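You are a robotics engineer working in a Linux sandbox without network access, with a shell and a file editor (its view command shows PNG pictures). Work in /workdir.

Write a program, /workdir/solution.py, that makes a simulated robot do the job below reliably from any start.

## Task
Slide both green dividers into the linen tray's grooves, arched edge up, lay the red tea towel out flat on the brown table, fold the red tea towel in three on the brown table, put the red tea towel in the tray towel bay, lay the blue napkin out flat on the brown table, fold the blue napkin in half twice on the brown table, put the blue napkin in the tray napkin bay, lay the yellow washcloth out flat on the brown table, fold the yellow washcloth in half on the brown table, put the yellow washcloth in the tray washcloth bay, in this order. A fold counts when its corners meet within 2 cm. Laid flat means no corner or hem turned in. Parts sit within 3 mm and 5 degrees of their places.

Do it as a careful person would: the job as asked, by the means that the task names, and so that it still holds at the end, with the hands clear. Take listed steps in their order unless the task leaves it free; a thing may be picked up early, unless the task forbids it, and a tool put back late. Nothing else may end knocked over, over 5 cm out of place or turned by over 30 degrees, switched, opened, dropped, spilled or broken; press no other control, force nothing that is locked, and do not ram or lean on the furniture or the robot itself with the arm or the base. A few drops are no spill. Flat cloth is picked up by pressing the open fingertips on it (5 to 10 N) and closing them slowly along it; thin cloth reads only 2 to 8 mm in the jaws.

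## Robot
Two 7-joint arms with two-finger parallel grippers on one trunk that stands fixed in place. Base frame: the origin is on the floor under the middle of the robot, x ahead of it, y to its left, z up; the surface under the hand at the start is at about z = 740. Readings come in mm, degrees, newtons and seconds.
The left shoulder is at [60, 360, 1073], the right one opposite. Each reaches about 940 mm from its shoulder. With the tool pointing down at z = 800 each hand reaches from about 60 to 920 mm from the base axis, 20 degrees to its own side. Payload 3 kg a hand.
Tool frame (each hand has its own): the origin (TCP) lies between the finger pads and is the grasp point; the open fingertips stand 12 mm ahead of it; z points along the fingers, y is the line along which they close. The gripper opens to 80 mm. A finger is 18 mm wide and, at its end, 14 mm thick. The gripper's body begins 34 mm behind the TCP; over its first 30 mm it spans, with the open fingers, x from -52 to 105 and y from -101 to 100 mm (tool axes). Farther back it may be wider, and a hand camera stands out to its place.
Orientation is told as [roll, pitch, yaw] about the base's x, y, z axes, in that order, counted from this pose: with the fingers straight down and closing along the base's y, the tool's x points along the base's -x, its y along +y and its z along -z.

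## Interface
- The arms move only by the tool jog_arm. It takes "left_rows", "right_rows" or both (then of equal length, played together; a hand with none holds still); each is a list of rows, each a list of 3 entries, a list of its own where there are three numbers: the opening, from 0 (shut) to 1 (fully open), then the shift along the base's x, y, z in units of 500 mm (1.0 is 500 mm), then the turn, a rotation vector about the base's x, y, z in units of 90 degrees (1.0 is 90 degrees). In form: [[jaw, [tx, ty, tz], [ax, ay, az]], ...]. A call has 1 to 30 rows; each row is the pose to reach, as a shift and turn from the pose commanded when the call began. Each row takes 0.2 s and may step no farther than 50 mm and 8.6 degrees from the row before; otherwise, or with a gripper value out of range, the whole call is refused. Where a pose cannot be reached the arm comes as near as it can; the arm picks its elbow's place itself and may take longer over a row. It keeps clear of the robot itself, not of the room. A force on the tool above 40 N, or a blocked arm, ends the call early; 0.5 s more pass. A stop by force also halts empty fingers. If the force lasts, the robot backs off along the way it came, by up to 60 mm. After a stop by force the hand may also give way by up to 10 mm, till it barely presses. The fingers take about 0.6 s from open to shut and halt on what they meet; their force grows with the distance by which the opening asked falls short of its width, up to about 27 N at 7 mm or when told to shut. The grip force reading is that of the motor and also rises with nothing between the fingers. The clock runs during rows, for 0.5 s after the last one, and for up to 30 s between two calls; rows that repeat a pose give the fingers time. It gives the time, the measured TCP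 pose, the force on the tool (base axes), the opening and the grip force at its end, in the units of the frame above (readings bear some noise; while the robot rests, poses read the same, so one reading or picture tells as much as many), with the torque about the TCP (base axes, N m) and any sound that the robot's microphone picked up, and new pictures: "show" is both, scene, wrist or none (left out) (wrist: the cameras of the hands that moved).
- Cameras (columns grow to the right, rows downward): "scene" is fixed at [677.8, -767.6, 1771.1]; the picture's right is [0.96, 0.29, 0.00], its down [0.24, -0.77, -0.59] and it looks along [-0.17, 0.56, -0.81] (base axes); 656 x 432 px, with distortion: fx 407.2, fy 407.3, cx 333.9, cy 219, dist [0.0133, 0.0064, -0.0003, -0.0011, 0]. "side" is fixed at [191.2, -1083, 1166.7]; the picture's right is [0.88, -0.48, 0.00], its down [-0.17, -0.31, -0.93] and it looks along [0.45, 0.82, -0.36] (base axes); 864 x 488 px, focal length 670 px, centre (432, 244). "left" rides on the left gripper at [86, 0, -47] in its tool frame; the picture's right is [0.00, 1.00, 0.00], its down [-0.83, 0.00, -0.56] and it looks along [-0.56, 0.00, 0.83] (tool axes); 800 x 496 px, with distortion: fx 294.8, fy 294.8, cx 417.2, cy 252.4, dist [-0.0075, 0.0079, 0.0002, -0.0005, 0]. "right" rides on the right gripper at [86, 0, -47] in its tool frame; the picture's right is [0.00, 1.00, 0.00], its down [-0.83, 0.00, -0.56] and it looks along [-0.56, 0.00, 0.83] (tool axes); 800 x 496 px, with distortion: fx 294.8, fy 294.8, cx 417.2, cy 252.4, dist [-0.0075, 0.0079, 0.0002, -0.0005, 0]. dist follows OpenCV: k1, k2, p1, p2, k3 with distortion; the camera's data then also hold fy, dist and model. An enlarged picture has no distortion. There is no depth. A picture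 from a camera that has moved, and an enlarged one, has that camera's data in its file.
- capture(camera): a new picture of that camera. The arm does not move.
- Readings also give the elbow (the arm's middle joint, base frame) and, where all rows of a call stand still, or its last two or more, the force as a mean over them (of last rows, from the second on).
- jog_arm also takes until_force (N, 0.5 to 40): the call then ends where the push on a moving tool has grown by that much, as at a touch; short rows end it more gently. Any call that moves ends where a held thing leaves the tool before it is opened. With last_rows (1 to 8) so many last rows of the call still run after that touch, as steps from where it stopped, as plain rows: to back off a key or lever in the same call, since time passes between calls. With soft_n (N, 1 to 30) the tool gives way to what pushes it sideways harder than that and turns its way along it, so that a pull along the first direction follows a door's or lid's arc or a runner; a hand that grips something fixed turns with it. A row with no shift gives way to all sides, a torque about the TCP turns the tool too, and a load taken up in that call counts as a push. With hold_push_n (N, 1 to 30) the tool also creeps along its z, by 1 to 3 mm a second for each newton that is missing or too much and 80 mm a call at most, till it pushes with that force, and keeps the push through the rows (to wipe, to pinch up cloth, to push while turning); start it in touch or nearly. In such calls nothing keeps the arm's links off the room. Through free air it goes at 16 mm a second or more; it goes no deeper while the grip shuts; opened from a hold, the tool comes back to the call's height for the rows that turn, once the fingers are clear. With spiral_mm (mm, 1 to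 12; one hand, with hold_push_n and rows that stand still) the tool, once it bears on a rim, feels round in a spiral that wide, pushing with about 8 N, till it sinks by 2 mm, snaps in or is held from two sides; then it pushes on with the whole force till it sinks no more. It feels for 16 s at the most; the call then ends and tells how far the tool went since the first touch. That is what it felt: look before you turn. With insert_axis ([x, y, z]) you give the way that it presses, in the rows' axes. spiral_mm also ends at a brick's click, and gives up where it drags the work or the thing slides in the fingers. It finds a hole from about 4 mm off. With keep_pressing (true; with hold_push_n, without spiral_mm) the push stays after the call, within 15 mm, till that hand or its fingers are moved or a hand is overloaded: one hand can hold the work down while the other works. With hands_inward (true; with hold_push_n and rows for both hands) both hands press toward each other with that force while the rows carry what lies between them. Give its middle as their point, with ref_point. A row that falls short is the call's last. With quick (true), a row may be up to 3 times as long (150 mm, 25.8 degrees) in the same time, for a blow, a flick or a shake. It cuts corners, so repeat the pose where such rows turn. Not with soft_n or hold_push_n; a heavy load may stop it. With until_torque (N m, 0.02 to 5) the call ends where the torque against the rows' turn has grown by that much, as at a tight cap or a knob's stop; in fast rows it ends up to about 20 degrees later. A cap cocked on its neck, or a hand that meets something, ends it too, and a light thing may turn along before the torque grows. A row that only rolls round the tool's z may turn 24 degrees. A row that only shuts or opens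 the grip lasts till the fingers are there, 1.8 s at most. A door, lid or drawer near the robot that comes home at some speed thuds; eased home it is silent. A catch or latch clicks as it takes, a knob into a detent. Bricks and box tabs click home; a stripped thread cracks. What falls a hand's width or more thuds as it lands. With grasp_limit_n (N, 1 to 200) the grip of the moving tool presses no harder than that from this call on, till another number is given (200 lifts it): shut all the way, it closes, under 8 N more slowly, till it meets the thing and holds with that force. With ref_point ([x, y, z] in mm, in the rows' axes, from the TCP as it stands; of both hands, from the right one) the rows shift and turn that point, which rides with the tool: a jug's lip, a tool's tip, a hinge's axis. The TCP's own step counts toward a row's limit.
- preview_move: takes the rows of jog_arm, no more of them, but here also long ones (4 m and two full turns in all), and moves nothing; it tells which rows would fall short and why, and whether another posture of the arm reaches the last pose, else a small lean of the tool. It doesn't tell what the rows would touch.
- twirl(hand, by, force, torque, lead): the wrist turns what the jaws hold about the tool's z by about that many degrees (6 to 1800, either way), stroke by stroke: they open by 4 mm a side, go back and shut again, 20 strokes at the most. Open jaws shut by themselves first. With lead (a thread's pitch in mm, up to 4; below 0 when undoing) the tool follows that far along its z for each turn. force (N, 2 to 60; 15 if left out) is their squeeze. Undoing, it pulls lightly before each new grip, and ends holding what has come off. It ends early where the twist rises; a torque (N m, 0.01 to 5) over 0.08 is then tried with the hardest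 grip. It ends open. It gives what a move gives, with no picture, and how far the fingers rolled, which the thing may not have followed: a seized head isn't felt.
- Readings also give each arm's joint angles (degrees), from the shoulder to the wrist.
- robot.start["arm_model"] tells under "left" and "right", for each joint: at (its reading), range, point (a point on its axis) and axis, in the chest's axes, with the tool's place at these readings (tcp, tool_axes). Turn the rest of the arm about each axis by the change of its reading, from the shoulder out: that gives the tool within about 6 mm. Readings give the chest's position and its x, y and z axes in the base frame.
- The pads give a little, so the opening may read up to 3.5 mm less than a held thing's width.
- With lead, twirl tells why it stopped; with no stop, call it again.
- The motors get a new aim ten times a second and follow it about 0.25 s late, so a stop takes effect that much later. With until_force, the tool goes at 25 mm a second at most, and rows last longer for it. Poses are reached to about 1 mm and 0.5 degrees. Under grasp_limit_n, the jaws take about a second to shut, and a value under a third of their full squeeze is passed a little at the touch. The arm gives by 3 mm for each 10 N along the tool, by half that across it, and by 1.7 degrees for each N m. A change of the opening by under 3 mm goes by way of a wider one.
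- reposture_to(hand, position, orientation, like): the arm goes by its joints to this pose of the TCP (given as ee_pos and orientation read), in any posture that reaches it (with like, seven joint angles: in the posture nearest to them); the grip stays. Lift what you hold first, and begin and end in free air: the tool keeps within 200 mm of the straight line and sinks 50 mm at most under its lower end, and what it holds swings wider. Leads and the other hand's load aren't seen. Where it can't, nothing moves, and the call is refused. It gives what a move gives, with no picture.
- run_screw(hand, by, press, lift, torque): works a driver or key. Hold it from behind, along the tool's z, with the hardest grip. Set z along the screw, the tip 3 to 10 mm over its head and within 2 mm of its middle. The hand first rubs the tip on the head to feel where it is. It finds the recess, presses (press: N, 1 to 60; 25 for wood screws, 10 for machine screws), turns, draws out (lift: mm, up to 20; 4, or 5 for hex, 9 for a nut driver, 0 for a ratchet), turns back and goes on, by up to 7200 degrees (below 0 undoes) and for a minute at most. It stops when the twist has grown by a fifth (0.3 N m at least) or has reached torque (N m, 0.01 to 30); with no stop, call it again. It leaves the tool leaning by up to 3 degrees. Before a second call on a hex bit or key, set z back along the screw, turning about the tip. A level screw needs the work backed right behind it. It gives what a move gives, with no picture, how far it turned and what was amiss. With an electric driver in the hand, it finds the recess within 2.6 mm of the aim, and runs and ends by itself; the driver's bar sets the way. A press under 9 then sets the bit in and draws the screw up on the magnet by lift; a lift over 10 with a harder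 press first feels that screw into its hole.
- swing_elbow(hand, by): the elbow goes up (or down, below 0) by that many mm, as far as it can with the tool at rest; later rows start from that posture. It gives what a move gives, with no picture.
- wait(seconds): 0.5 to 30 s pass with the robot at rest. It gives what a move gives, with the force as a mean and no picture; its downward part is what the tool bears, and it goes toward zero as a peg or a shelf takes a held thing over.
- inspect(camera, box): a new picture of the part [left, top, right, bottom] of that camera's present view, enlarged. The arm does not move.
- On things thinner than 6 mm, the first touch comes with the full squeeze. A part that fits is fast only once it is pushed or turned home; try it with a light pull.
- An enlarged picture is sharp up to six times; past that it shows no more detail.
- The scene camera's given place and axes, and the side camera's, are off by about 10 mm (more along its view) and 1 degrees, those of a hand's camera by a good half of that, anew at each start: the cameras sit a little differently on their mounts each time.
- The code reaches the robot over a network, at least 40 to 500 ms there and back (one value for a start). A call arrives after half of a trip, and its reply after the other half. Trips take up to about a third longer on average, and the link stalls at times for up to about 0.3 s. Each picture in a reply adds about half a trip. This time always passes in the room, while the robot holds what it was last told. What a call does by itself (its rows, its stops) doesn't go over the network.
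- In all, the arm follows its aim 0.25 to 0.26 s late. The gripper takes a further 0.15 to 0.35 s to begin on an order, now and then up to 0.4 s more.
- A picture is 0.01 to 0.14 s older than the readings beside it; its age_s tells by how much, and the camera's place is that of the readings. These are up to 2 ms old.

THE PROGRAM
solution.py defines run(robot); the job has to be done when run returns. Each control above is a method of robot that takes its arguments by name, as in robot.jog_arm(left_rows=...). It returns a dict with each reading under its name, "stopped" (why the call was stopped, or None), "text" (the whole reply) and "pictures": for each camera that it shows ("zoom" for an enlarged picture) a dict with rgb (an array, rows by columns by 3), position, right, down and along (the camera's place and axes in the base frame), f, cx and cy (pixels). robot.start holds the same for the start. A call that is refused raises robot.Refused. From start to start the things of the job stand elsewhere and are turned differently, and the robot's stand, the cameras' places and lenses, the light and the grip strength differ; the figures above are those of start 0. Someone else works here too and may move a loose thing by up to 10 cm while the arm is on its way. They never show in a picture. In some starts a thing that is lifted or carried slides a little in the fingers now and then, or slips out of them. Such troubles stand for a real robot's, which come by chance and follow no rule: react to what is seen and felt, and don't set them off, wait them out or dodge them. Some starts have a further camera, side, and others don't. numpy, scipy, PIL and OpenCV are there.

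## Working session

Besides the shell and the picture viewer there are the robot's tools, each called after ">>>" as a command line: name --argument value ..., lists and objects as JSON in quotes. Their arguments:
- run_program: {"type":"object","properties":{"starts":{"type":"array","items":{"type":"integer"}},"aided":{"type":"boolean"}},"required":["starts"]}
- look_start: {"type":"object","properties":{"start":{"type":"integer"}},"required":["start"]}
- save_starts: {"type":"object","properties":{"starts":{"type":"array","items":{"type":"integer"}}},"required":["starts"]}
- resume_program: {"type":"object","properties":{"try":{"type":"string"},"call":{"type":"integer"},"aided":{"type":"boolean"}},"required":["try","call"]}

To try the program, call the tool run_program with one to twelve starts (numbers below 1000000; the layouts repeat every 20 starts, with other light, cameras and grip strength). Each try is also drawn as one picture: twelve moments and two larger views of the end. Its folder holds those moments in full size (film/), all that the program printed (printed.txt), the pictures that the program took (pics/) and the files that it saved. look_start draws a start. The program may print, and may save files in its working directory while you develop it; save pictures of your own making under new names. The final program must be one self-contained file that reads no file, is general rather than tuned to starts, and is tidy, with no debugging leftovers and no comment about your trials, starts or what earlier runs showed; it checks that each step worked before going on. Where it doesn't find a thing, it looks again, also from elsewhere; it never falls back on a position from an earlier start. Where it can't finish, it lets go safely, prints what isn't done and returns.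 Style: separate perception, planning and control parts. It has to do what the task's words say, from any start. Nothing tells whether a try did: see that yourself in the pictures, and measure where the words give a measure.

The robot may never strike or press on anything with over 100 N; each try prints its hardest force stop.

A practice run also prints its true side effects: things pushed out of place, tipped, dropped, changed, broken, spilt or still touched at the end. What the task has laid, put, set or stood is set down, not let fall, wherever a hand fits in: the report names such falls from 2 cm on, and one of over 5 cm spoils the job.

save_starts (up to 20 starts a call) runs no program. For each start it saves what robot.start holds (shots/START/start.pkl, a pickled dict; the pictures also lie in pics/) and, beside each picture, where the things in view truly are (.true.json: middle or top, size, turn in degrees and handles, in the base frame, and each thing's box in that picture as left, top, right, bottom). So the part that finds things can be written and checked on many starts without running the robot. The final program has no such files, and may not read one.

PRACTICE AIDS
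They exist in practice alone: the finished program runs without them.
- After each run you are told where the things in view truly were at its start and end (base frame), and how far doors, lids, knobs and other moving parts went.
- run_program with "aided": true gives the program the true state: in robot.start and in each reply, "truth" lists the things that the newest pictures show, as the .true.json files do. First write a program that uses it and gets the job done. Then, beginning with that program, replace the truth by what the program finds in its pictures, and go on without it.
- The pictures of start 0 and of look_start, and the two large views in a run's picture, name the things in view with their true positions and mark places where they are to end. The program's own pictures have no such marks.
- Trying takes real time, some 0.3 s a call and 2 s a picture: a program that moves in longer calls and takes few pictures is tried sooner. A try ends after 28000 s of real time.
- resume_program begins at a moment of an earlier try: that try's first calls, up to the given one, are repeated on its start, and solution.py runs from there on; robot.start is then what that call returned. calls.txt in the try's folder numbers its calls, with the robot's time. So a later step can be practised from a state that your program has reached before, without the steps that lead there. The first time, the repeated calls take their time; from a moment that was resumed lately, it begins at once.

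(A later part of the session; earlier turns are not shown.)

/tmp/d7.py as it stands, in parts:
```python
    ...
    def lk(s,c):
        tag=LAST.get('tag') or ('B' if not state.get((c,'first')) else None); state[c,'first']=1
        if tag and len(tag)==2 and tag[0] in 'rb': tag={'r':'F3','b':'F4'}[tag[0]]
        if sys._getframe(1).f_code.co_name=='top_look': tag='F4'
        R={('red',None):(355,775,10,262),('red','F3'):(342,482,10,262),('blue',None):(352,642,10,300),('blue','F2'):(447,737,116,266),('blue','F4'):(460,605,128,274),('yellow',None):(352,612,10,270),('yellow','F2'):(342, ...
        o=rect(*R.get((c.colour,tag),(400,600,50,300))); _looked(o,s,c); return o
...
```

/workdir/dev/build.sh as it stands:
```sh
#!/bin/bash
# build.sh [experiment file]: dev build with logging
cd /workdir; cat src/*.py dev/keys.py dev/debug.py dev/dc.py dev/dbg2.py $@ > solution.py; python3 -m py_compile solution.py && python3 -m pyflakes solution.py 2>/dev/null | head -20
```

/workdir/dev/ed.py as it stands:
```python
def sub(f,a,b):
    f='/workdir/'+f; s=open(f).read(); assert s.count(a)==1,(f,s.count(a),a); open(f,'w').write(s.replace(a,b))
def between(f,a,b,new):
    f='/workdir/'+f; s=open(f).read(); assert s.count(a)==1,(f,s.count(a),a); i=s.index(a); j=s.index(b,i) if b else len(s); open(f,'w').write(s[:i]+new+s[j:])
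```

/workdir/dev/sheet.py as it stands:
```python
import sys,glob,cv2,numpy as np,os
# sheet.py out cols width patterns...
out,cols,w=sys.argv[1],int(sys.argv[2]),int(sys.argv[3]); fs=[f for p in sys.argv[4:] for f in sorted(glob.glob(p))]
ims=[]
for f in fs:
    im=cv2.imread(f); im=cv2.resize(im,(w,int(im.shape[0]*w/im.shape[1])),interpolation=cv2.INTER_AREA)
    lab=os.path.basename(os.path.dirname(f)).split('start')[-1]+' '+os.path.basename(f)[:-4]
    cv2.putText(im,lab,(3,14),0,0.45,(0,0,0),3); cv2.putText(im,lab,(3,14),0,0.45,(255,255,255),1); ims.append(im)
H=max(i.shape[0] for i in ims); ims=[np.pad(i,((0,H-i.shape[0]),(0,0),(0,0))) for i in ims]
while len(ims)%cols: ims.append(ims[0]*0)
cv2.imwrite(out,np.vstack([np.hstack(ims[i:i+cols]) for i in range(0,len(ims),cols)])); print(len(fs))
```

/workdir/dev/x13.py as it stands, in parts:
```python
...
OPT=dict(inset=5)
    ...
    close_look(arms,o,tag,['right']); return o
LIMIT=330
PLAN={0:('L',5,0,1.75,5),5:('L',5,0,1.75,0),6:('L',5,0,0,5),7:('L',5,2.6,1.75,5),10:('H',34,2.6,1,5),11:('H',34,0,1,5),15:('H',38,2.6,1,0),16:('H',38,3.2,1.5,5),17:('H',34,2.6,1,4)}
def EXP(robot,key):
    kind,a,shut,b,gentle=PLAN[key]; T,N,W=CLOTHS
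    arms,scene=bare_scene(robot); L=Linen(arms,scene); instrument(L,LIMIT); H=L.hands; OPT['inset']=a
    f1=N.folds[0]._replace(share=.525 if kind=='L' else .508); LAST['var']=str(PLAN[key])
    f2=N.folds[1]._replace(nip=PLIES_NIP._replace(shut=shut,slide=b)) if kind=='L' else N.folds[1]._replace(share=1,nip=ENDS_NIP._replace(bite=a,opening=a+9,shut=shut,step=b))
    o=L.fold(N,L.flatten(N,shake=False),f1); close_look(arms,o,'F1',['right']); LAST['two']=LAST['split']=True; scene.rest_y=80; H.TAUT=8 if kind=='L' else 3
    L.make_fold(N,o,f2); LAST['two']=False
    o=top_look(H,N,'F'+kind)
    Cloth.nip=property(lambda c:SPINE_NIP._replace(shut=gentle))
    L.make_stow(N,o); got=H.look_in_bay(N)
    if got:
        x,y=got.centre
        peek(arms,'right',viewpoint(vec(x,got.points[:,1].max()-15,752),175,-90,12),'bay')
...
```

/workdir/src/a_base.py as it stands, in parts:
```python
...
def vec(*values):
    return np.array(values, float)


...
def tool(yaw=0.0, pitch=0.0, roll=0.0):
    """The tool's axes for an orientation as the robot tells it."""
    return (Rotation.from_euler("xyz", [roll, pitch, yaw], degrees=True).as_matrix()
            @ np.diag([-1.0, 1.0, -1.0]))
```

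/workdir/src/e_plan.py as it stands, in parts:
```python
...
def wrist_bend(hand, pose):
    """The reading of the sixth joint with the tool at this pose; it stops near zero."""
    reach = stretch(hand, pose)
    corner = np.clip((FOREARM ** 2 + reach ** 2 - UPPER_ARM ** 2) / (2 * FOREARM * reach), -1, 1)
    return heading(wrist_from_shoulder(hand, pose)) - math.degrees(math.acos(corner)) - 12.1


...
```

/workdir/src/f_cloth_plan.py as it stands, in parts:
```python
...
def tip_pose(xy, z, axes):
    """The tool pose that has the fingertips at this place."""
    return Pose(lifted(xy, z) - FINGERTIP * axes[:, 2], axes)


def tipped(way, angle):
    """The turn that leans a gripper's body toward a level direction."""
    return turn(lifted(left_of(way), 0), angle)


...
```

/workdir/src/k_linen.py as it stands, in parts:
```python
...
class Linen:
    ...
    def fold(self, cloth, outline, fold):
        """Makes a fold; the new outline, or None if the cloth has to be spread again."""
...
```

```bash
cd /tmp; cat > q.py <<'E'
exec(open('/workdir/dev/dry.py').read())
for y in (254,220,180):
  for x in (445,480,520,560):
    print(x,y,[round(wrist_bend('left',tip_pose(vec(x,y),741,tipped(vec(1,0),sl)@tipped(vec(0,1),sp)@tool(-90))),1) for sp,sl in ((0,0),(12,0),(8,0),(12,4),(12,-4))])
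E
python3 q.py; grep -h "press<pinch" /workdir/runs/026_start0/log.txt | sed -E 's/F\[[^]]*\]//g' | cut -c1-170 | tail -8
```

```text
445 254 [5.2, 1.6, 2.4, 8.0, -4.9]
480 254 [8.8, 5.6, 6.3, 11.9, -0.8]
520 254 [12.9, 10.0, 10.7, 16.2, 3.7]
560 254 [17.1, 14.4, 15.0, 20.6, 8.2]
445 220 [6.3, 1.2, 2.5, 7.5, -5.3]
480 220 [9.8, 5.2, 6.4, 11.4, -1.2]
520 220 [13.8, 9.6, 10.7, 15.8, 3.4]
560 220 [18.0, 14.1, 15.1, 20.2, 7.9]
445 180 [7.9, 1.1, 3.0, 7.3, -5.2]
480 180 [11.3, 5.1, 6.8, 11.2, -1.2]
520 180 [15.2, 9.6, 11.2, 15.6, 3.4]
560 180 [19.3, 14.0, 15.5, 20.1, 7.9]
[46] press<pinch t=143.9 hold inse  l:[417.5,276.4,754.3][-0.1,7.6,-75.4]  w2.7 J[16,20,-6,155,-29,10,-36] E[237,316,1343] r:[483.6,11.4,753.9][-0.3,0.0,104.2]  w7.5 J[38
[61] press<pinch t=186.4 hold inse  l:[458.7,257.9,753.9][0.2,3.9,-57.7]  w2.1 J[12,23,0,149,-16,12,-30] E[252,316,1333] r:[594.1,48.6,753.6][-0.6,0.0,122.8]  w1.7 J[35,4
[75] press<pinch t=233.8 hold inse  l:[614.8,238.6,753.4][-0.1,0.3,177.6]  w2.1 J[11,36,1,121,-2,23,-168] E[307,308,1284] r:[356.1,251.6,753.5][0.1,-0.3,-2.3]  w2.2 J[63,
[89] press<pinch t=272.4 hold inse  l:[560.3,345.8,755.0][0.1,-12.0,-90.0]  w2.7 J[-12,30,12,134,19,18,-110] E[288,392,1305] r:[559.8,216.1,755.2][-0.2,-12.0,90.0]  w7.0 
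[113] press<pinch t=328.4 hold inse STOP in row 17 (right hand): the held thing left the tool; the commanded pose is now the measured r:[444.2,5.0,754.5][3.9,-0.1,90.7]  
[114] press<pinch t=335.1 hold inse  r:[435.6,5.3,754.1][4.4,-0.2,91.0]  w3.2 J[39,32,4,128,2,23,-50] E[238,-206,1298]
[129] press<pinch t=370.5 hold inse  r:[483.6,68.5,754.0][-4.1,-0.3,-30.8]  w3.0 J[47,40,-2,110,0,34,77] E[241,-167,1261]
[149] press<pinch t=418.1 hold inse  r:[478.9,11.5,753.8][4.4,-0.1,107.5]  w11.2 J[38,36,3,120,0,29,-67] E[256,-202,1282]
```

```bash
cd /workdir; PYTHONPATH=dev python3 - <<'E'
from ed import *
sub('dev/x13.py',"LIMIT=330\n","""LIMIT=330
_route=fold_route
def fold_route(scene,fold,frame): return [(p+(OPT['shift'] if fold.way[1] else 0),h) for p,h in _route(scene,fold,frame)]
""")
sub('dev/x13.py',"OPT['inset']=a\n","OPT['inset']=a; OPT['shift']=vec(-40,0) if kind=='L' else vec(36,10)\n")
E
dev/build.sh dev/xc.py dev/x13.py; cd /tmp; sed -i "s/('blue','F2'):(447,737,116,266)/('blue','F2'):(483,773,126,276)/" d7.py; python3 d7.py 10; grep -v inspect log.txt | sed 's/ F\[[^]]*\]//g; s/ g[0-9.]* J\[[^]]*\] E\[[^]]*\]//g' | sed -E 's/([0-9])\.[0-9]+(e-[0-9]+)?/\1/g' | tail -36 | head -16| cut -c1-200
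```

```text
10
  125
  0
[26] fly<<genexpr> t=59 hand posi orie like  l:[517,311,883][-6,-12,-89] w24 r:[518,90,883][6,-11,90] w80
[27] pinch<make_fold t=61  l:[496,266,763][1,-11,-90] w43 r:[496,135,763][-1,-11,90] w43
[28] press<pinch t=63 hold inse  l:[498,266,763][1,-11,-90] w43 r:[498,135,763][-1,-11,90] w43
[29] press<pinch t=67 hold inse  l:[516,266,764][1,-11,-90] w3 r:[516,135,764][-1,-11,90] w3
   PINCH make_fold True [3, 3]
[30] carry<drape t=70  l:[517,267,984][2,-12,-89] w3 r:[518,133,984][0,-11,90] w3
[31] carry<drape t=73  l:[400,271,1026][0,-11,-90] w3 r:[399,136,1026][0,-11,89] w3
NOTE drape hang [3, 3]
[32] carry<drape t=80  l:[618,271,856][0,-12,-90] w3 r:[618,136,856][-6,-12,89] w3
[33] carry<drape t=83  l:[479,271,761][0,-12,-90] w3 r:[479,136,761][-6,-12,89] w3
NOTE drape laid [3, 3]
[34] let_go<drape t=84  l:[479,271,761][0,-12,-90] w24 r:[479,136,761][-6,-12,89] w24
[35] let_go<drape t=86  l:[434,271,786][-1,-11,-89] w24 r:[434,136,786][-6,-12,89] w24
[36] let_go<drape t=87  l:[434,271,886][6,-12,-90] w24 r:[434,136,886][-6,-12,89] w24
   LOOK blue area 0 sides [144, 143, 144, 143] cut [0. 0. 0. 0.] bulge 1 at [532 201. ]
[37] fly<clear_for t=90 hand posi orie like  l:[330,470,1120][0,0,-89] w24 r:[434,136,886][-6,-12,89] w24
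```

>>> run_program --starts '[0,5,6,7,10,11,15,16,17,20,26,27]' --aided true

```text
start 0: the program ran to its end; ended at 338 s after 118 calls; force stops 0; side effects: none; picture: runs/028_start0/film.png
truly, at the start (base frame, mm): tray divider middle [779.0, -143.0, 771.0], turned 1.0 degrees; tray divider middle [827.0, -142.0, 771.0], turned 1.0 degrees; red tea towel middle [449.0, 341.0, 761.0]; brown table top [655.0, -60.0, 740.0], turned 90.0 degrees; tray towel bay top [434.0, -480.0, 748.0], turned 90.0 degrees; blue napkin middle [675.0, 374.0, 756.0]; tray napkin bay top [625.0, -480.0, 748.0], turned 90.0 degrees; yellow washcloth middle [716.0, 123.0, 758.0]; tray washcloth bay top [817.0, -480.0, 748.0], turned 90.0 degrees; slotted rest middle [803.0, -142.0, 750.0], turned -89.0 degrees; linen tray middle [625.0, -480.0, 762.0], turned 0.0 degrees
truly, at the end (base frame, mm): tray divider middle [779.0, -143.0, 771.0], turned 1.0 degrees; tray divider middle [827.0, -142.0, 771.0], turned 1.0 degrees; red tea towel middle [460.0, 500.0, 759.0]; brown table top [655.0, -60.0, 740.0], turned 90.0 degrees; tray towel bay top [434.0, -480.0, 748.0], turned 90.0 degrees; blue napkin middle [519.0, 235.0, 742.0]; tray napkin bay top [625.0, -480.0, 748.0], turned 90.0 degrees; yellow washcloth middle [726.0, 500.0, 761.0]; tray washcloth bay top [817.0, -480.0, 748.0], turned 90.0 degrees; slotted rest middle [803.0, -142.0, 750.0], turned -89.0 degrees
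nd=='L' else 3
               ~~~~~~~~~^^^^^^^^^^^^^^^
  File "solution.py", line 2056, in _w
    r=g(*a,**k); after(r,*a,**k); return r
  File "solution.py", line 1910, in flatten
    raise Unfinished(f"the {cloth.name} would not lie flat")
<run_path>.Unfinished: the blue napkin would not lie flat

start 5: the program ran to its end; ended at 363 s after 141 calls; force stops 0; side effects: none; picture: runs/028_start5/film.png
truly, at the start (base frame, mm): tray divider middle [786.0, -131.0, 771.0], turned 2.0 degrees; tray divider middle [834.0, -129.0, 771.0], turned 2.0 degrees; red tea towel middle [449.0, 340.0, 761.0]; brown table top [655.0, -60.0, 740.0], turned 90.0 degrees; tray towel bay top [434.0, -480.0, 748.0], turned 90.0 degrees; blue napkin middle [675.0, 374.0, 756.0]; tray napkin bay top [625.0, -480.0, 748.0], turned 90.0 degrees; yellow washcloth middle [716.0, 122.0, 758.0]; tray washcloth bay top [817.0, -480.0, 748.0], turned 90.0 degrees; linen tray middle [625.0, -480.0, 762.0], turned 0.0 degrees; slotted rest middle [810.0, -130.0, 750.0], turned -88.0 degrees
truly, at the end (base frame, mm): tray divider middle [786.0, -131.0, 771.0], turned 2.0 degrees; tray divider middle [834.0, -129.0, 771.0], turned 2.0 degrees; red tea towel middle [474.0, 490.0, 759.0]; brown table top [655.0, -60.0, 740.0], turned 90.0 degrees; tray towel bay top [434.0, -480.0, 748.0], turned 90.0 degrees; blue napkin middle [626.0, -472.0, 756.0]; tray napkin bay top [625.0, -480.0, 748.0], turned 90.0 degrees; yellow washcloth middle [713.0, 496.0, 759.0]; tray washcloth bay top [817.0, -480.0, 748.0], turned 90.0 degrees; linen tray middle [625.0, -480.0, 762.0], turned 0.0 degrees; slotted rest middle [810.0, -130.0, 750.0], turned -88.0 degrees

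start 6: the program ran to its end; ended at 330 s after 137 calls; force stops 0; side effects: none; picture: runs/028_start6/film.png
truly, at the start (base frame, mm): tray divider middle [775.0, -142.0, 771.0], turned 16.0 degrees; tray divider middle [821.0, -129.0, 771.0], turned 16.0 degrees; red tea towel middle [449.0, 341.0, 761.0]; brown table top [655.0, -60.0, 740.0], turned 90.0 degrees; tray towel bay top [434.0, -480.0, 748.0], turned 90.0 degrees; blue napkin middle [675.0, 374.0, 756.0]; tray napkin bay top [625.0, -480.0, 748.0], turned 90.0 degrees; yellow washcloth middle [716.0, 123.0, 758.0]; tray washcloth bay top [817.0, -480.0, 748.0], turned 90.0 degrees; slotted rest middle [798.0, -136.0, 750.0], turned -74.0 degrees; linen tray middle [625.0, -480.0, 762.0], turned 0.0 degrees
truly, at the end (base frame, mm): tray divider middle [775.0, -142.0, 771.0], turned 16.0 degrees; tray divider middle [821.0, -129.0, 771.0], turned 16.0 degrees; red tea towel middle [441.0, 475.0, 760.0]; brown table top [655.0, -60.0, 740.0], turned 90.0 degrees; tray towel bay top [434.0, -480.0, 748.0], turned 90.0 degrees; blue napkin middle [628.0, -467.0, 756.0]; tray napkin bay top [625.0, -480.0, 748.0], turned 90.0 degrees; yellow washcloth middle [726.0, 471.0, 761.0]; tray washcloth bay top [817.0, -480.0, 748.0], turned 90.0 degrees; linen tray middle [625.0, -480.0, 762.0], turned 0.0 degrees; slotted rest middle [798.0, -136.0, 750.0], turned -74.0 degrees

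start 7: the program ran to its end; ended at 352 s after 123 calls; force stops 0; side effects: none; picture: runs/028_start7/film.png
truly, at the start (base frame, mm): tray divider middle [790.0, -138.0, 771.0], turned 7.0 degrees; tray divider middle [838.0, -132.0, 771.0], turned 7.0 degrees; red tea towel middle [449.0, 341.0, 761.0]; brown table top [655.0, -60.0, 740.0], turned 90.0 degrees; tray towel bay top [434.0, -480.0, 748.0], turned 90.0 degrees; blue napkin middle [675.0, 374.0, 756.0]; tray napkin bay top [625.0, -480.0, 748.0], turned 90.0 degrees; yellow washcloth middle [716.0, 123.0, 758.0]; tray washcloth bay top [817.0, -480.0, 748.0], turned 90.0 degrees; linen tray middle [625.0, -480.0, 762.0], turned 0.0 degrees; slotted rest middle [814.0, -135.0, 750.0], turned -83.0 degrees
truly, at the end (base frame, mm): tray divider middle [790.0, -138.0, 771.0], turned 7.0 degrees; tray divider middle [838.0, -132.0, 771.0], turned 7.0 degrees; red tea towel middle [462.0, 502.0, 757.0]; brown table top [655.0, -60.0, 740.0], turned 90.0 degrees; tray towel bay top [434.0, -480.0, 748.0], turned 90.0 degrees; blue napkin middle [494.0, 235.0, 741.0]; tray napkin bay top [625.0, -480.0, 748.0], turned 90.0 degrees; yellow washcloth middle [713.0, 497.0, 761.0]; tray washcloth bay top [817.0, -480.0, 748.0], turned 90.0 degrees; slotted rest middle [814.0, -135.0, 750.0], turned -83.0 degrees
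nd=='L' else 3
               ~~~~~~~~~^^^^^^^^^^^^^^^
  File "solution.py", line 2056, in _w
    r=g(*a,**k); after(r,*a,**k); return r
  File "solution.py", line 1910, in flatten
    raise Unfinished(f"the {cloth.name} would not lie flat")
<run_path>.Unfinished: the blue napkin would not lie flat

start 10: the program ran to its end; ended at 348 s after 130 calls; force stops 0; side effects: none; picture: runs/028_start10/film.png
truly, at the start (base frame, mm): tray divider middle [765.0, -152.0, 771.0], turned -9.0 degrees; tray divider middle [812.0, -159.0, 771.0], turned -9.0 degrees; red tea towel middle [449.0, 340.0, 761.0]; brown table top [655.0, -60.0, 740.0], turned 90.0 degrees; tray towel bay top [434.0, -480.0, 748.0], turned 90.0 degrees; blue napkin middle [675.0, 374.0, 756.0]; tray napkin bay top [625.0, -480.0, 748.0], turned 90.0 degrees; yellow washcloth middle [716.0, 122.0, 758.0]; tray washcloth bay top [817.0, -480.0, 748.0], turned 90.0 degrees; linen tray middle [625.0, -480.0, 762.0], turned 0.0 degrees; slotted rest middle [789.0, -156.0, 750.0], turned -99.0 degrees
truly, at the end (base frame, mm): tray divider middle [765.0, -152.0, 771.0], turned -9.0 degrees; tray divider middle [812.0, -159.0, 771.0], turned -9.0 degrees; red tea towel middle [450.0, 497.0, 759.0]; brown table top [655.0, -60.0, 740.0], turned 90.0 degrees; tray towel bay top [434.0, -480.0, 748.0], turned 90.0 degrees; blue napkin middle [545.0, 229.0, 759.0]; tray napkin bay top [625.0, -480.0, 748.0], turned 90.0 degrees; yellow washcloth middle [722.0, 498.0, 759.0]; tray washcloth bay top [817.0, -480.0, 748.0], turned 90.0 degrees; linen tray middle [625.0, -480.0, 762.0], turned 0.0 degrees; slotted rest middle [789.0, -156.0, 750.0], turned -99.0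 degrees

start 11: the program ran to its end; ended at 427 s after 169 calls; force stops 0; side effects: none; picture: runs/028_start11/film.png
truly, at the start (base frame, mm): tray divider middle [762.0, -142.0, 771.0], turned 16.0 degrees; tray divider middle [808.0, -129.0, 771.0], turned 16.0 degrees; red tea towel middle [449.0, 341.0, 761.0]; brown table top [655.0, -60.0, 740.0], turned 90.0 degrees; tray towel bay top [434.0, -480.0, 748.0], turned 90.0 degrees; blue napkin middle [675.0, 374.0, 756.0]; tray napkin bay top [625.0, -480.0, 748.0], turned 90.0 degrees; yellow washcloth middle [716.0, 123.0, 758.0]; tray washcloth bay top [817.0, -480.0, 748.0], turned 90.0 degrees; slotted rest middle [785.0, -136.0, 750.0], turned -74.0 degrees; linen tray middle [625.0, -480.0, 762.0], turned 0.0 degrees
truly, at the end (base frame, mm): tray divider middle [762.0, -142.0, 771.0], turned 16.0 degrees; tray divider middle [808.0, -129.0, 771.0], turned 16.0 degrees; red tea towel middle [459.0, 461.0, 760.0]; brown table top [655.0, -60.0, 740.0], turned 90.0 degrees; tray towel bay top [434.0, -480.0, 748.0], turned 90.0 degrees; blue napkin middle [526.0, 217.0, 759.0]; tray napkin bay top [625.0, -480.0, 748.0], turned 90.0 degrees; yellow washcloth middle [717.0, 492.0, 759.0]; tray washcloth bay top [817.0, -480.0, 748.0], turned 90.0 degrees; linen tray middle [625.0, -480.0, 762.0], turned 0.0 degrees; slotted rest middle [785.0, -136.0, 750.0], turned -74.0 degrees

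start 15: the program ran to its end; ended at 407 s after 145 calls; force stops 0; side effects: none; picture: runs/028_start15/film.png
truly, at the start (base frame, mm): tray divider middle [719.0, -132.0, 771.0], turned -6.0 degrees; tray divider middle [767.0, -137.0, 771.0], turned -6.0 degrees; red tea towel middle [449.0, 341.0, 761.0]; brown table top [655.0, -60.0, 740.0], turned 90.0 degrees; tray towel bay top [434.0, -480.0, 748.0], turned 90.0 degrees; blue napkin middle [675.0, 374.0, 756.0]; tray napkin bay top [625.0, -480.0, 748.0], turned 90.0 degrees; yellow washcloth middle [716.0, 123.0, 758.0]; tray washcloth bay top [817.0, -480.0, 748.0], turned 90.0 degrees; slotted rest middle [743.0, -135.0, 750.0], turned -96.0 degrees; linen tray middle [625.0, -480.0, 762.0], turned 0.0 degrees
truly, at the end (base frame, mm): tray divider middle [719.0, -132.0, 771.0], turned -6.0 degrees; tray divider middle [767.0, -137.0, 771.0], turned -6.0 degrees; red tea towel middle [488.0, 461.0, 758.0]; brown table top [655.0, -60.0, 740.0], turned 90.0 degrees; tray towel bay top [434.0, -480.0, 748.0], turned 90.0 degrees; blue napkin middle [545.0, 231.0, 760.0]; tray napkin bay top [625.0, -480.0, 748.0], turned 90.0 degrees; yellow washcloth middle [719.0, 498.0, 762.0]; tray washcloth bay top [817.0, -480.0, 748.0], turned 90.0 degrees; linen tray middle [625.0, -480.0, 762.0], turned 0.0 degrees; slotted rest middle [743.0, -135.0, 750.0], turned -96.0 degrees

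start 16: the program ran to its end; ended at 373 s after 116 calls; force stops 0; side effects: none; picture: runs/028_start16/film.png
truly, at the start (base frame, mm): tray divider middle [715.0, -157.0, 771.0], turned 27.0 degrees; tray divider middle [758.0, -136.0, 771.0], turned 27.0 degrees; red tea towel middle [449.0, 340.0, 761.0]; brown table top [655.0, -60.0, 740.0], turned 90.0 degrees; tray towel bay top [434.0, -480.0, 748.0], turned 90.0 degrees; blue napkin middle [675.0, 374.0, 756.0]; tray napkin bay top [625.0, -480.0, 748.0], turned 90.0 degrees; yellow washcloth middle [716.0, 122.0, 758.0]; tray washcloth bay top [817.0, -480.0, 748.0], turned 90.0 degrees; slotted rest middle [736.0, -147.0, 750.0], turned -63.0 degrees; linen tray middle [625.0, -480.0, 762.0], turned 0.0 degrees
truly, at the end (base frame, mm): tray divider middle [715.0, -157.0, 771.0], turned 27.0 degrees; tray divider middle [758.0, -136.0, 771.0], turned 27.0 degrees; red tea towel middle [457.0, 496.0, 757.0]; brown table top [655.0, -60.0, 740.0], turned 90.0 degrees; tray towel bay top [434.0, -480.0, 748.0], turned 90.0 degrees; blue napkin middle [516.0, 231.0, 742.0]; tray napkin bay top [625.0, -480.0, 748.0], turned 90.0 degrees; yellow washcloth middle [715.0, 498.0, 760.0]; tray washcloth bay top [817.0, -480.0, 748.0], turned 90.0 degrees; slotted rest middle [736.0, -147.0, 750.0], turned -63.0 degrees
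nd=='L' else 3
               ~~~~~~~~~^^^^^^^^^^^^^^^
  File "solution.py", line 2056, in _w
    r=g(*a,**k); after(r,*a,**k); return r
  File "solution.py", line 1910, in flatten
    raise Unfinished(f"the {cloth.name} would not lie flat")
<run_path>.Unfinished: the blue napkin would not lie flat

start 17: the program ran to its end; ended at 354 s after 124 calls; force stops 0; side effects: none; picture: runs/028_start17/film.png
truly, at the start (base frame, mm): tray divider middle [763.0, -152.0, 771.0], turned -6.0 degrees; tray divider middle [811.0, -157.0, 771.0], turned -6.0 degrees; red tea towel middle [449.0, 341.0, 761.0]; brown table top [655.0, -60.0, 740.0], turned 90.0 degrees; tray towel bay top [434.0, -480.0, 748.0], turned 90.0 degrees; blue napkin middle [675.0, 374.0, 756.0]; tray napkin bay top [625.0, -480.0, 748.0], turned 90.0 degrees; yellow washcloth middle [716.0, 123.0, 758.0]; tray washcloth bay top [817.0, -480.0, 748.0], turned 90.0 degrees; linen tray middle [625.0, -480.0, 762.0], turned 0.0 degrees; slotted rest middle [787.0, -154.0, 750.0], turned -96.0 degrees
truly, at the end (base frame, mm): tray divider middle [763.0, -152.0, 771.0], turned -6.0 degrees; tray divider middle [811.0, -157.0, 771.0], turned -6.0 degrees; red tea towel middle [473.0, 494.0, 760.0]; brown table top [655.0, -60.0, 740.0], turned 90.0 degrees; tray towel bay top [434.0, -480.0, 748.0], turned 90.0 degrees; blue napkin middle [543.0, 217.0, 757.0]; tray napkin bay top [625.0, -480.0, 748.0], turned 90.0 degrees; yellow washcloth middle [724.0, 469.0, 762.0]; tray washcloth bay top [817.0, -480.0, 748.0], turned 90.0 degrees; linen tray middle [625.0, -480.0, 762.0], turned 0.0 degrees; slotted rest middle [787.0, -154.0, 750.0], turned -96.0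 degrees

start 20: the program ran to its end; ended at 342 s after 114 calls; force stops 0; side effects: none; picture: runs/028_start20/film.png
truly, at the start (base frame, mm): tray divider middle [779.0, -143.0, 771.0], turned 1.0 degrees; tray divider middle [827.0, -142.0, 771.0], turned 1.0 degrees; red tea towel middle [449.0, 340.0, 761.0]; brown table top [655.0, -60.0, 740.0], turned 90.0 degrees; tray towel bay top [434.0, -480.0, 748.0], turned 90.0 degrees; blue napkin middle [675.0, 374.0, 756.0]; tray napkin bay top [625.0, -480.0, 748.0], turned 90.0 degrees; yellow washcloth middle [716.0, 122.0, 758.0]; tray washcloth bay top [817.0, -480.0, 748.0], turned 90.0 degrees; linen tray middle [625.0, -480.0, 762.0], turned 0.0 degrees; slotted rest middle [803.0, -143.0, 750.0], turned -89.0 degrees
truly, at the end (base frame, mm): tray divider middle [779.0, -143.0, 771.0], turned 1.0 degrees; tray divider middle [827.0, -142.0, 771.0], turned 1.0 degrees; red tea towel middle [468.0, 492.0, 757.0]; brown table top [655.0, -60.0, 740.0], turned 90.0 degrees; tray towel bay top [434.0, -480.0, 748.0], turned 90.0 degrees; blue napkin middle [426.0, 164.0, 751.0]; tray napkin bay top [625.0, -480.0, 748.0], turned 90.0 degrees; yellow washcloth middle [729.0, 465.0, 763.0]; tray washcloth bay top [817.0, -480.0, 748.0], turned 90.0 degrees; linen tray middle [625.0, -480.0, 762.0], turned 0.0 degrees
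nd=='L' else 3
               ~~~~~~~~~^^^^^^^^^^^^^^^
  File "solution.py", line 2056, in _w
    r=g(*a,**k); after(r,*a,**k); return r
  File "solution.py", line 1910, in flatten
    raise Unfinished(f"the {cloth.name} would not lie flat")
<run_path>.Unfinished: the blue napkin would not lie flat

start 26: the program ran to its end; ended at 384 s after 145 calls; force stops 0; side effects: none; picture: runs/028_start26/film.png
truly, at the start (base frame, mm): tray divider middle [775.0, -142.0, 771.0], turned 16.0 degrees; tray divider middle [821.0, -129.0, 771.0], turned 16.0 degrees; red tea towel middle [449.0, 341.0, 761.0]; brown table top [655.0, -60.0, 740.0], turned 90.0 degrees; tray towel bay top [434.0, -480.0, 748.0], turned 90.0 degrees; blue napkin middle [675.0, 374.0, 756.0]; tray napkin bay top [625.0, -480.0, 748.0], turned 90.0 degrees; yellow washcloth middle [716.0, 123.0, 758.0]; tray washcloth bay top [817.0, -480.0, 748.0], turned 90.0 degrees; linen tray middle [625.0, -480.0, 762.0], turned 0.0 degrees; slotted rest middle [798.0, -136.0, 750.0], turned -74.0 degrees
truly, at the end (base frame, mm): tray divider middle [775.0, -142.0, 771.0], turned 16.0 degrees; tray divider middle [821.0, -129.0, 771.0], turned 16.0 degrees; red tea towel middle [463.0, 485.0, 758.0]; brown table top [655.0, -60.0, 740.0], turned 90.0 degrees; tray towel bay top [434.0, -480.0, 748.0], turned 90.0 degrees; blue napkin middle [538.0, 190.0, 758.0]; tray napkin bay top [625.0, -480.0, 748.0], turned 90.0 degrees; yellow washcloth middle [724.0, 497.0, 760.0]; tray washcloth bay top [817.0, -480.0, 748.0], turned 90.0 degrees; linen tray middle [625.0, -480.0, 762.0], turned 0.0 degrees; slotted rest middle [798.0, -136.0, 750.0], turned -74.0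 degrees

start 27: the program ran to its end; ended at 450 s after 168 calls; force stops 0; side effects: none; picture: runs/028_start27/film.png
truly, at the start (base frame, mm): tray divider middle [790.0, -138.0, 771.0], turned 7.0 degrees; tray divider middle [838.0, -132.0, 771.0], turned 7.0 degrees; red tea towel middle [449.0, 341.0, 761.0]; brown table top [655.0, -60.0, 740.0], turned 90.0 degrees; tray towel bay top [434.0, -480.0, 748.0], turned 90.0 degrees; blue napkin middle [675.0, 374.0, 756.0]; tray napkin bay top [625.0, -480.0, 748.0], turned 90.0 degrees; yellow washcloth middle [716.0, 123.0, 758.0]; tray washcloth bay top [817.0, -480.0, 748.0], turned 90.0 degrees; slotted rest middle [814.0, -135.0, 750.0], turned -83.0 degrees; linen tray middle [625.0, -480.0, 762.0], turned 0.0 degrees
truly, at the end (base frame, mm): tray divider middle [790.0, -138.0, 771.0], turned 7.0 degrees; tray divider middle [838.0, -132.0, 771.0], turned 7.0 degrees; red tea towel middle [453.0, 491.0, 757.0]; brown table top [655.0, -60.0, 740.0], turned 90.0 degrees; tray towel bay top [434.0, -480.0, 748.0], turned 90.0 degrees; blue napkin middle [549.0, 194.0, 756.0]; tray napkin bay top [625.0, -480.0, 748.0], turned 90.0 degrees; yellow washcloth middle [721.0, 486.0, 758.0]; tray washcloth bay top [817.0, -480.0, 748.0], turned 90.0 degrees; linen tray middle [625.0, -480.0, 762.0], turned 0.0 degrees
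```

```bash
cd /workdir; python3 dev/ev.py 028 0 5 6 7 10 11 15 16 17 20 26 27; python3 dev/sheet.py v/a.png 4 460 'runs/028*/t*.jpg'
```

```text
0: r21 sh b39 T y41 sh b49 T b38 S b48 T b35 S b79 S b92 S <shed: the blue napkin would not lie flat> t=337.5
5: r20 sh b39 T y41 sh b38 S b45 S b99 {FLAT 282 290 291 284 c4 b5 B298x295 t=213} F[2.2,2.2] b55 {FOLD 2 Y 157 303 148 301 c16 b19 B309x159 t=261} F[2.6,2.1] b30 b30 {top FL 168 151 162 150 c6 b6 B155x169} G[7.7] {back_off open } {BAY 139 154 148 144 c6 b7 B154x150 } t=362.8
6: r20 sh b40 T y41 sh b43 S b66 S b101 {FLAT 283 292 296 292 c5 b5 B303x297 t=190} F[2.0,2.1] b54 {FOLD 2 Y 156 293 146 297 c5 b5 B301x157 t=239} F[9.0,1.8] b27 {top FL 164 148 147 146 c9 b7 B151x163} ![113] G[5.1] {back_off open } {BAY 143 144 137 166 c10 b10 B161x144 } t=329.9
7: r21 sh b39 T y41 sh b38 ref SX[0.0,0.0] b38 S ![61] b21 T b33 S b49 S b97 S <shed: the blue napkin would not lie flat> t=352.1
10: r20 sh b39 T y40 sh b47 S b84 S b99 {FLAT 288 280 293 285 c4 b5 B295x294 t=210} F[2.0,1.9] b53 {FOLD 2 Y 146 296 149 298 c4 b5 B304x150 t=259} F[4.7,2.7] b33 {top FH 221 132 168 174 c35 b29 B170x208} G[7.4] ![115] t=347.3
11: r20 sh b39 T y41 sh b43 SX[0.1,2.5] b43 S b33 T b43 S b60 S b100 {FLAT 284 287 294 289 c6 b6 B296x298 t=291} F[2.3,2.3] b53 {FOLD 2 Y 146 302 145 299 c3 b2 B304x151 t=340} F[2.6,2.0] b30 {top FH 195 136 173 155 c29 b27 B158x192} G[5.2] ![154] t=426.5
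15: r20 sh b38 T y41 sh b36 S b47 S b98 S b99 {FLAT 294 281 291 280 c5 b7 B287x297 t=256} F[2.1,2.2] b54 {FOLD 2 Y 147 299 151 296 c7 b8 B304x151 t=303} ![107] F[3.1,2.5] b32 {top FH 173 157 172 156 c15 b21 B176x196} G[3.1] t=406.7
16: r20 sh b39 T y41 sh b42 S b41 TX[0.1] b40 T b49 S b60 S b102 S <shed: the blue napkin would not lie flat> t=372.9
17: r20 sh b38 T y40 sh b47 S b93 S b100 {FLAT 291 289 288 287 c3 b4 B294x295 t=220} F[2.0,2.3] b52 {FOLD 2 Y 149 294 146 297 c3 b4 B301x150 t=270} ![92] F[3.7,2.7] ![94] b19 {top FH 188 115 157 95 c37 b37 B126x178} G[5.1] ![113] t=353.6
20: r20 sh b39 T y41 sh b45 SX[1.8,0.0] b44 S b38 S b93 S ![89] b30 TX[0.0] b31 T <shed: the blue napkin would not lie flat> t=342.0
26: r20 sh b39 T y41 ![34] sh b51 SX[2.3,0.0] b49 S b59 S b100 {FLAT 288 284 294 288 c7 b6 B299x296 t=237} F[2.2,2.1] b53 {FOLD 2 Y 146 298 147 298 c5 b4 B303x150 t=289} ![107] F[2.7,3.0] b29 {top FH 171 137 164 164 c20 b22 B163x170} G[5.1] ![130] t=383.5
27: r20 sh b39 T y41 sh b51 SX[2.1,0.0] b50 T b39 S b43 S b99 S b100 {FLAT 297 284 282 293 c7 b8 B293x296 t=311} F[2.0,2.3] b52 {FOLD 2 Y 147 290 148 301 c4 b4 B303x149 t=362} F[1.9,3.4] b26 {top FH 149 145 154 151 c5 b5 B157x159} ![151] G[5.4] ![153] t=450.0
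8
```

View /workdir/v/a.png

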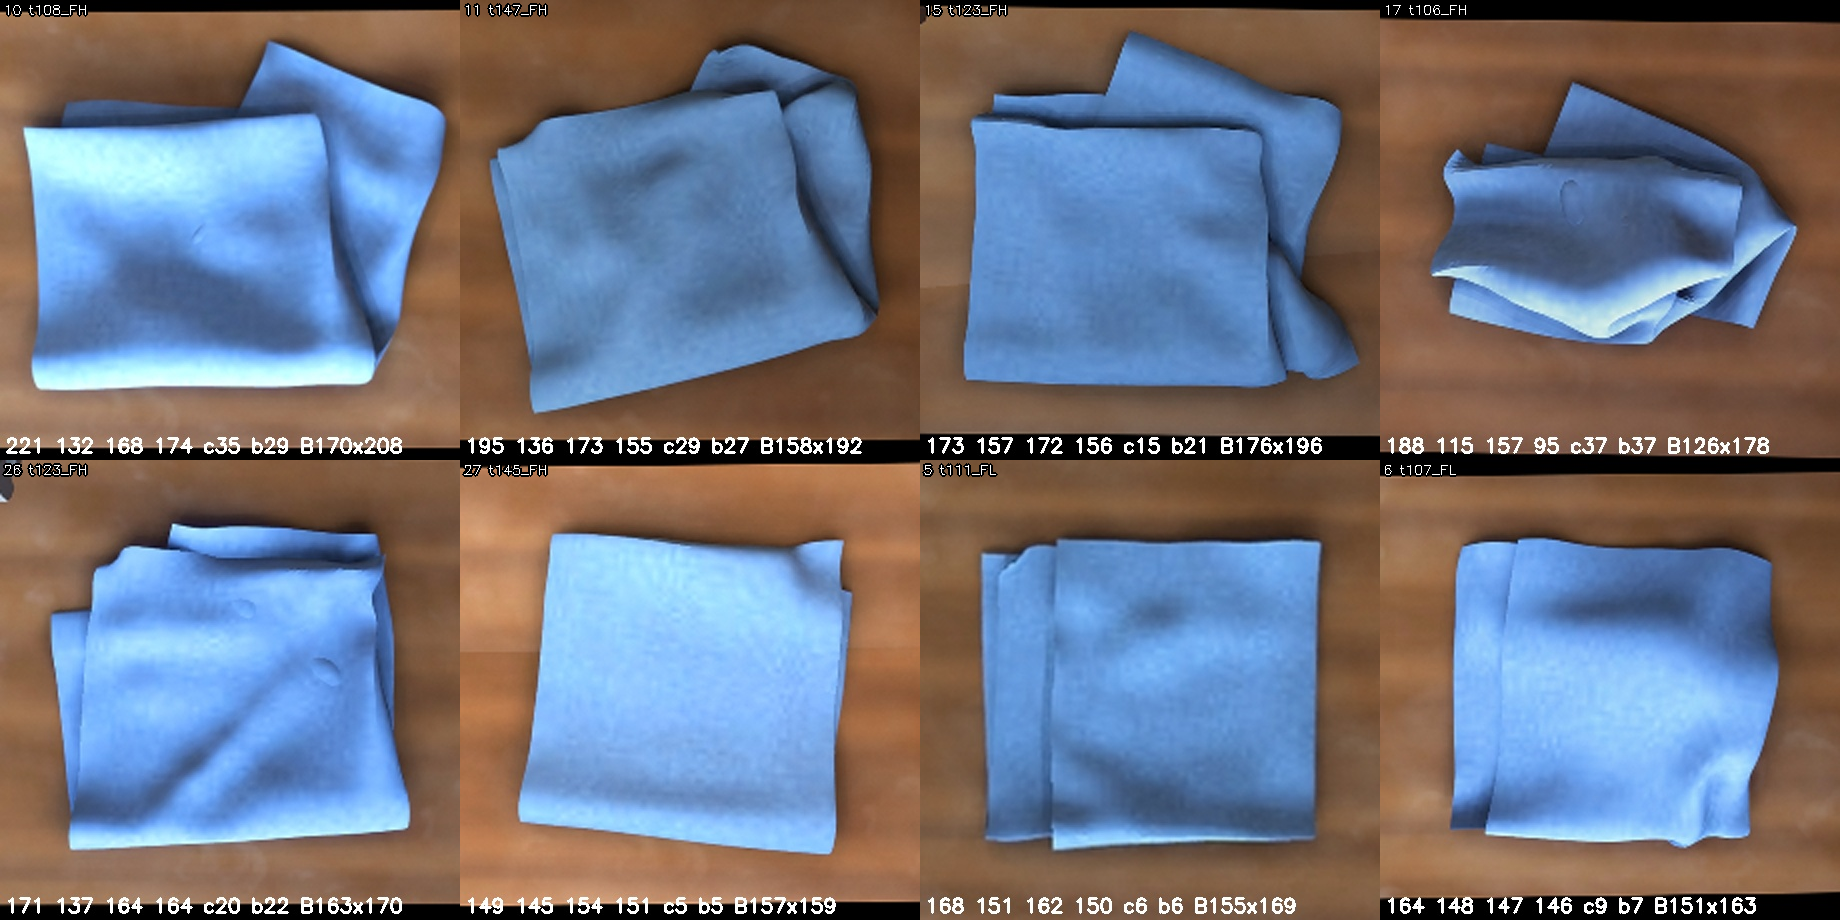

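```bash
cd /workdir; python3 dev/sheet.py v/a.png 4 480 'runs/028_start[56]/c*F1_r.jpg' 'runs/028_start[56]/f*press_r.jpg' 'runs/028_start[56]/f*shut_r.jpg' 'runs/028_start[56]/f*drahang_r.jpg' 'runs/028_start[56]/c*FL_r.jpg' 'runs/028_start[56]/b*.jpg'; python3 dev/sheet.py v/b.png 4 480 'runs/028_start1[015]/f*_[sd][hr][ua]*_r.jpg' 'runs/028_start1[015]/f*_drahang_l.jpg'; grep -h STOP runs/028_start{6,10,11,15,17,26,27}/log.txt | grep -v changed | cut -c1-130
```

```text
12
12
[113] press<pinch t=304.1 hold inse STOP in row 21 (right hand): the held thing left the tool; the commanded pose is now the measu
[115] carry<lay_in t=336.2 STOP in row 3 (right hand): the held thing left the tool; the commanded pose is now the measured  r:[53
[154] carry<lay_in t=415.7 STOP in row 2 (right hand): the held thing left the tool; the commanded pose is now the measured  r:[52
[107] press<pinch t=326.4 hold inse STOP in row 18 (right hand): the held thing left the tool; the commanded pose is now the measu
[92] press<pinch t=294.3 hold inse STOP in row 18 (right hand): the held thing left the tool; the commanded pose is now the measur
[94] carry<drape t=298.3 STOP in row 3 (right hand): the held thing left the tool; the commanded pose is now the measured  l:[514.
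[113] carry<lay_in t=341.1 STOP in row 4 (right hand): the held thing left the tool; the commanded pose is now the measured  r:[52
[34] press<pinch t=96.4 hold inse STOP in row 17 (left hand): the held thing left the tool; the commanded pose is now the measured
[107] press<pinch t=312.0 hold inse STOP in row 18 (left hand): the held thing left the tool; the commanded pose is now the measur
[130] carry<lay_in t=367.6 STOP in row 3 (right hand): the held thing left the tool; the commanded pose is now the measured  r:[54
[151] press<pinch t=436.2 hold inse STOP in row 19 (right hand): the held thing left the tool; the commanded pose is now the measu
[153] carry<lay_in t=439.1 STOP in row 4 (right hand): the held thing left the tool; the commanded pose is now the measured  r:[53
```

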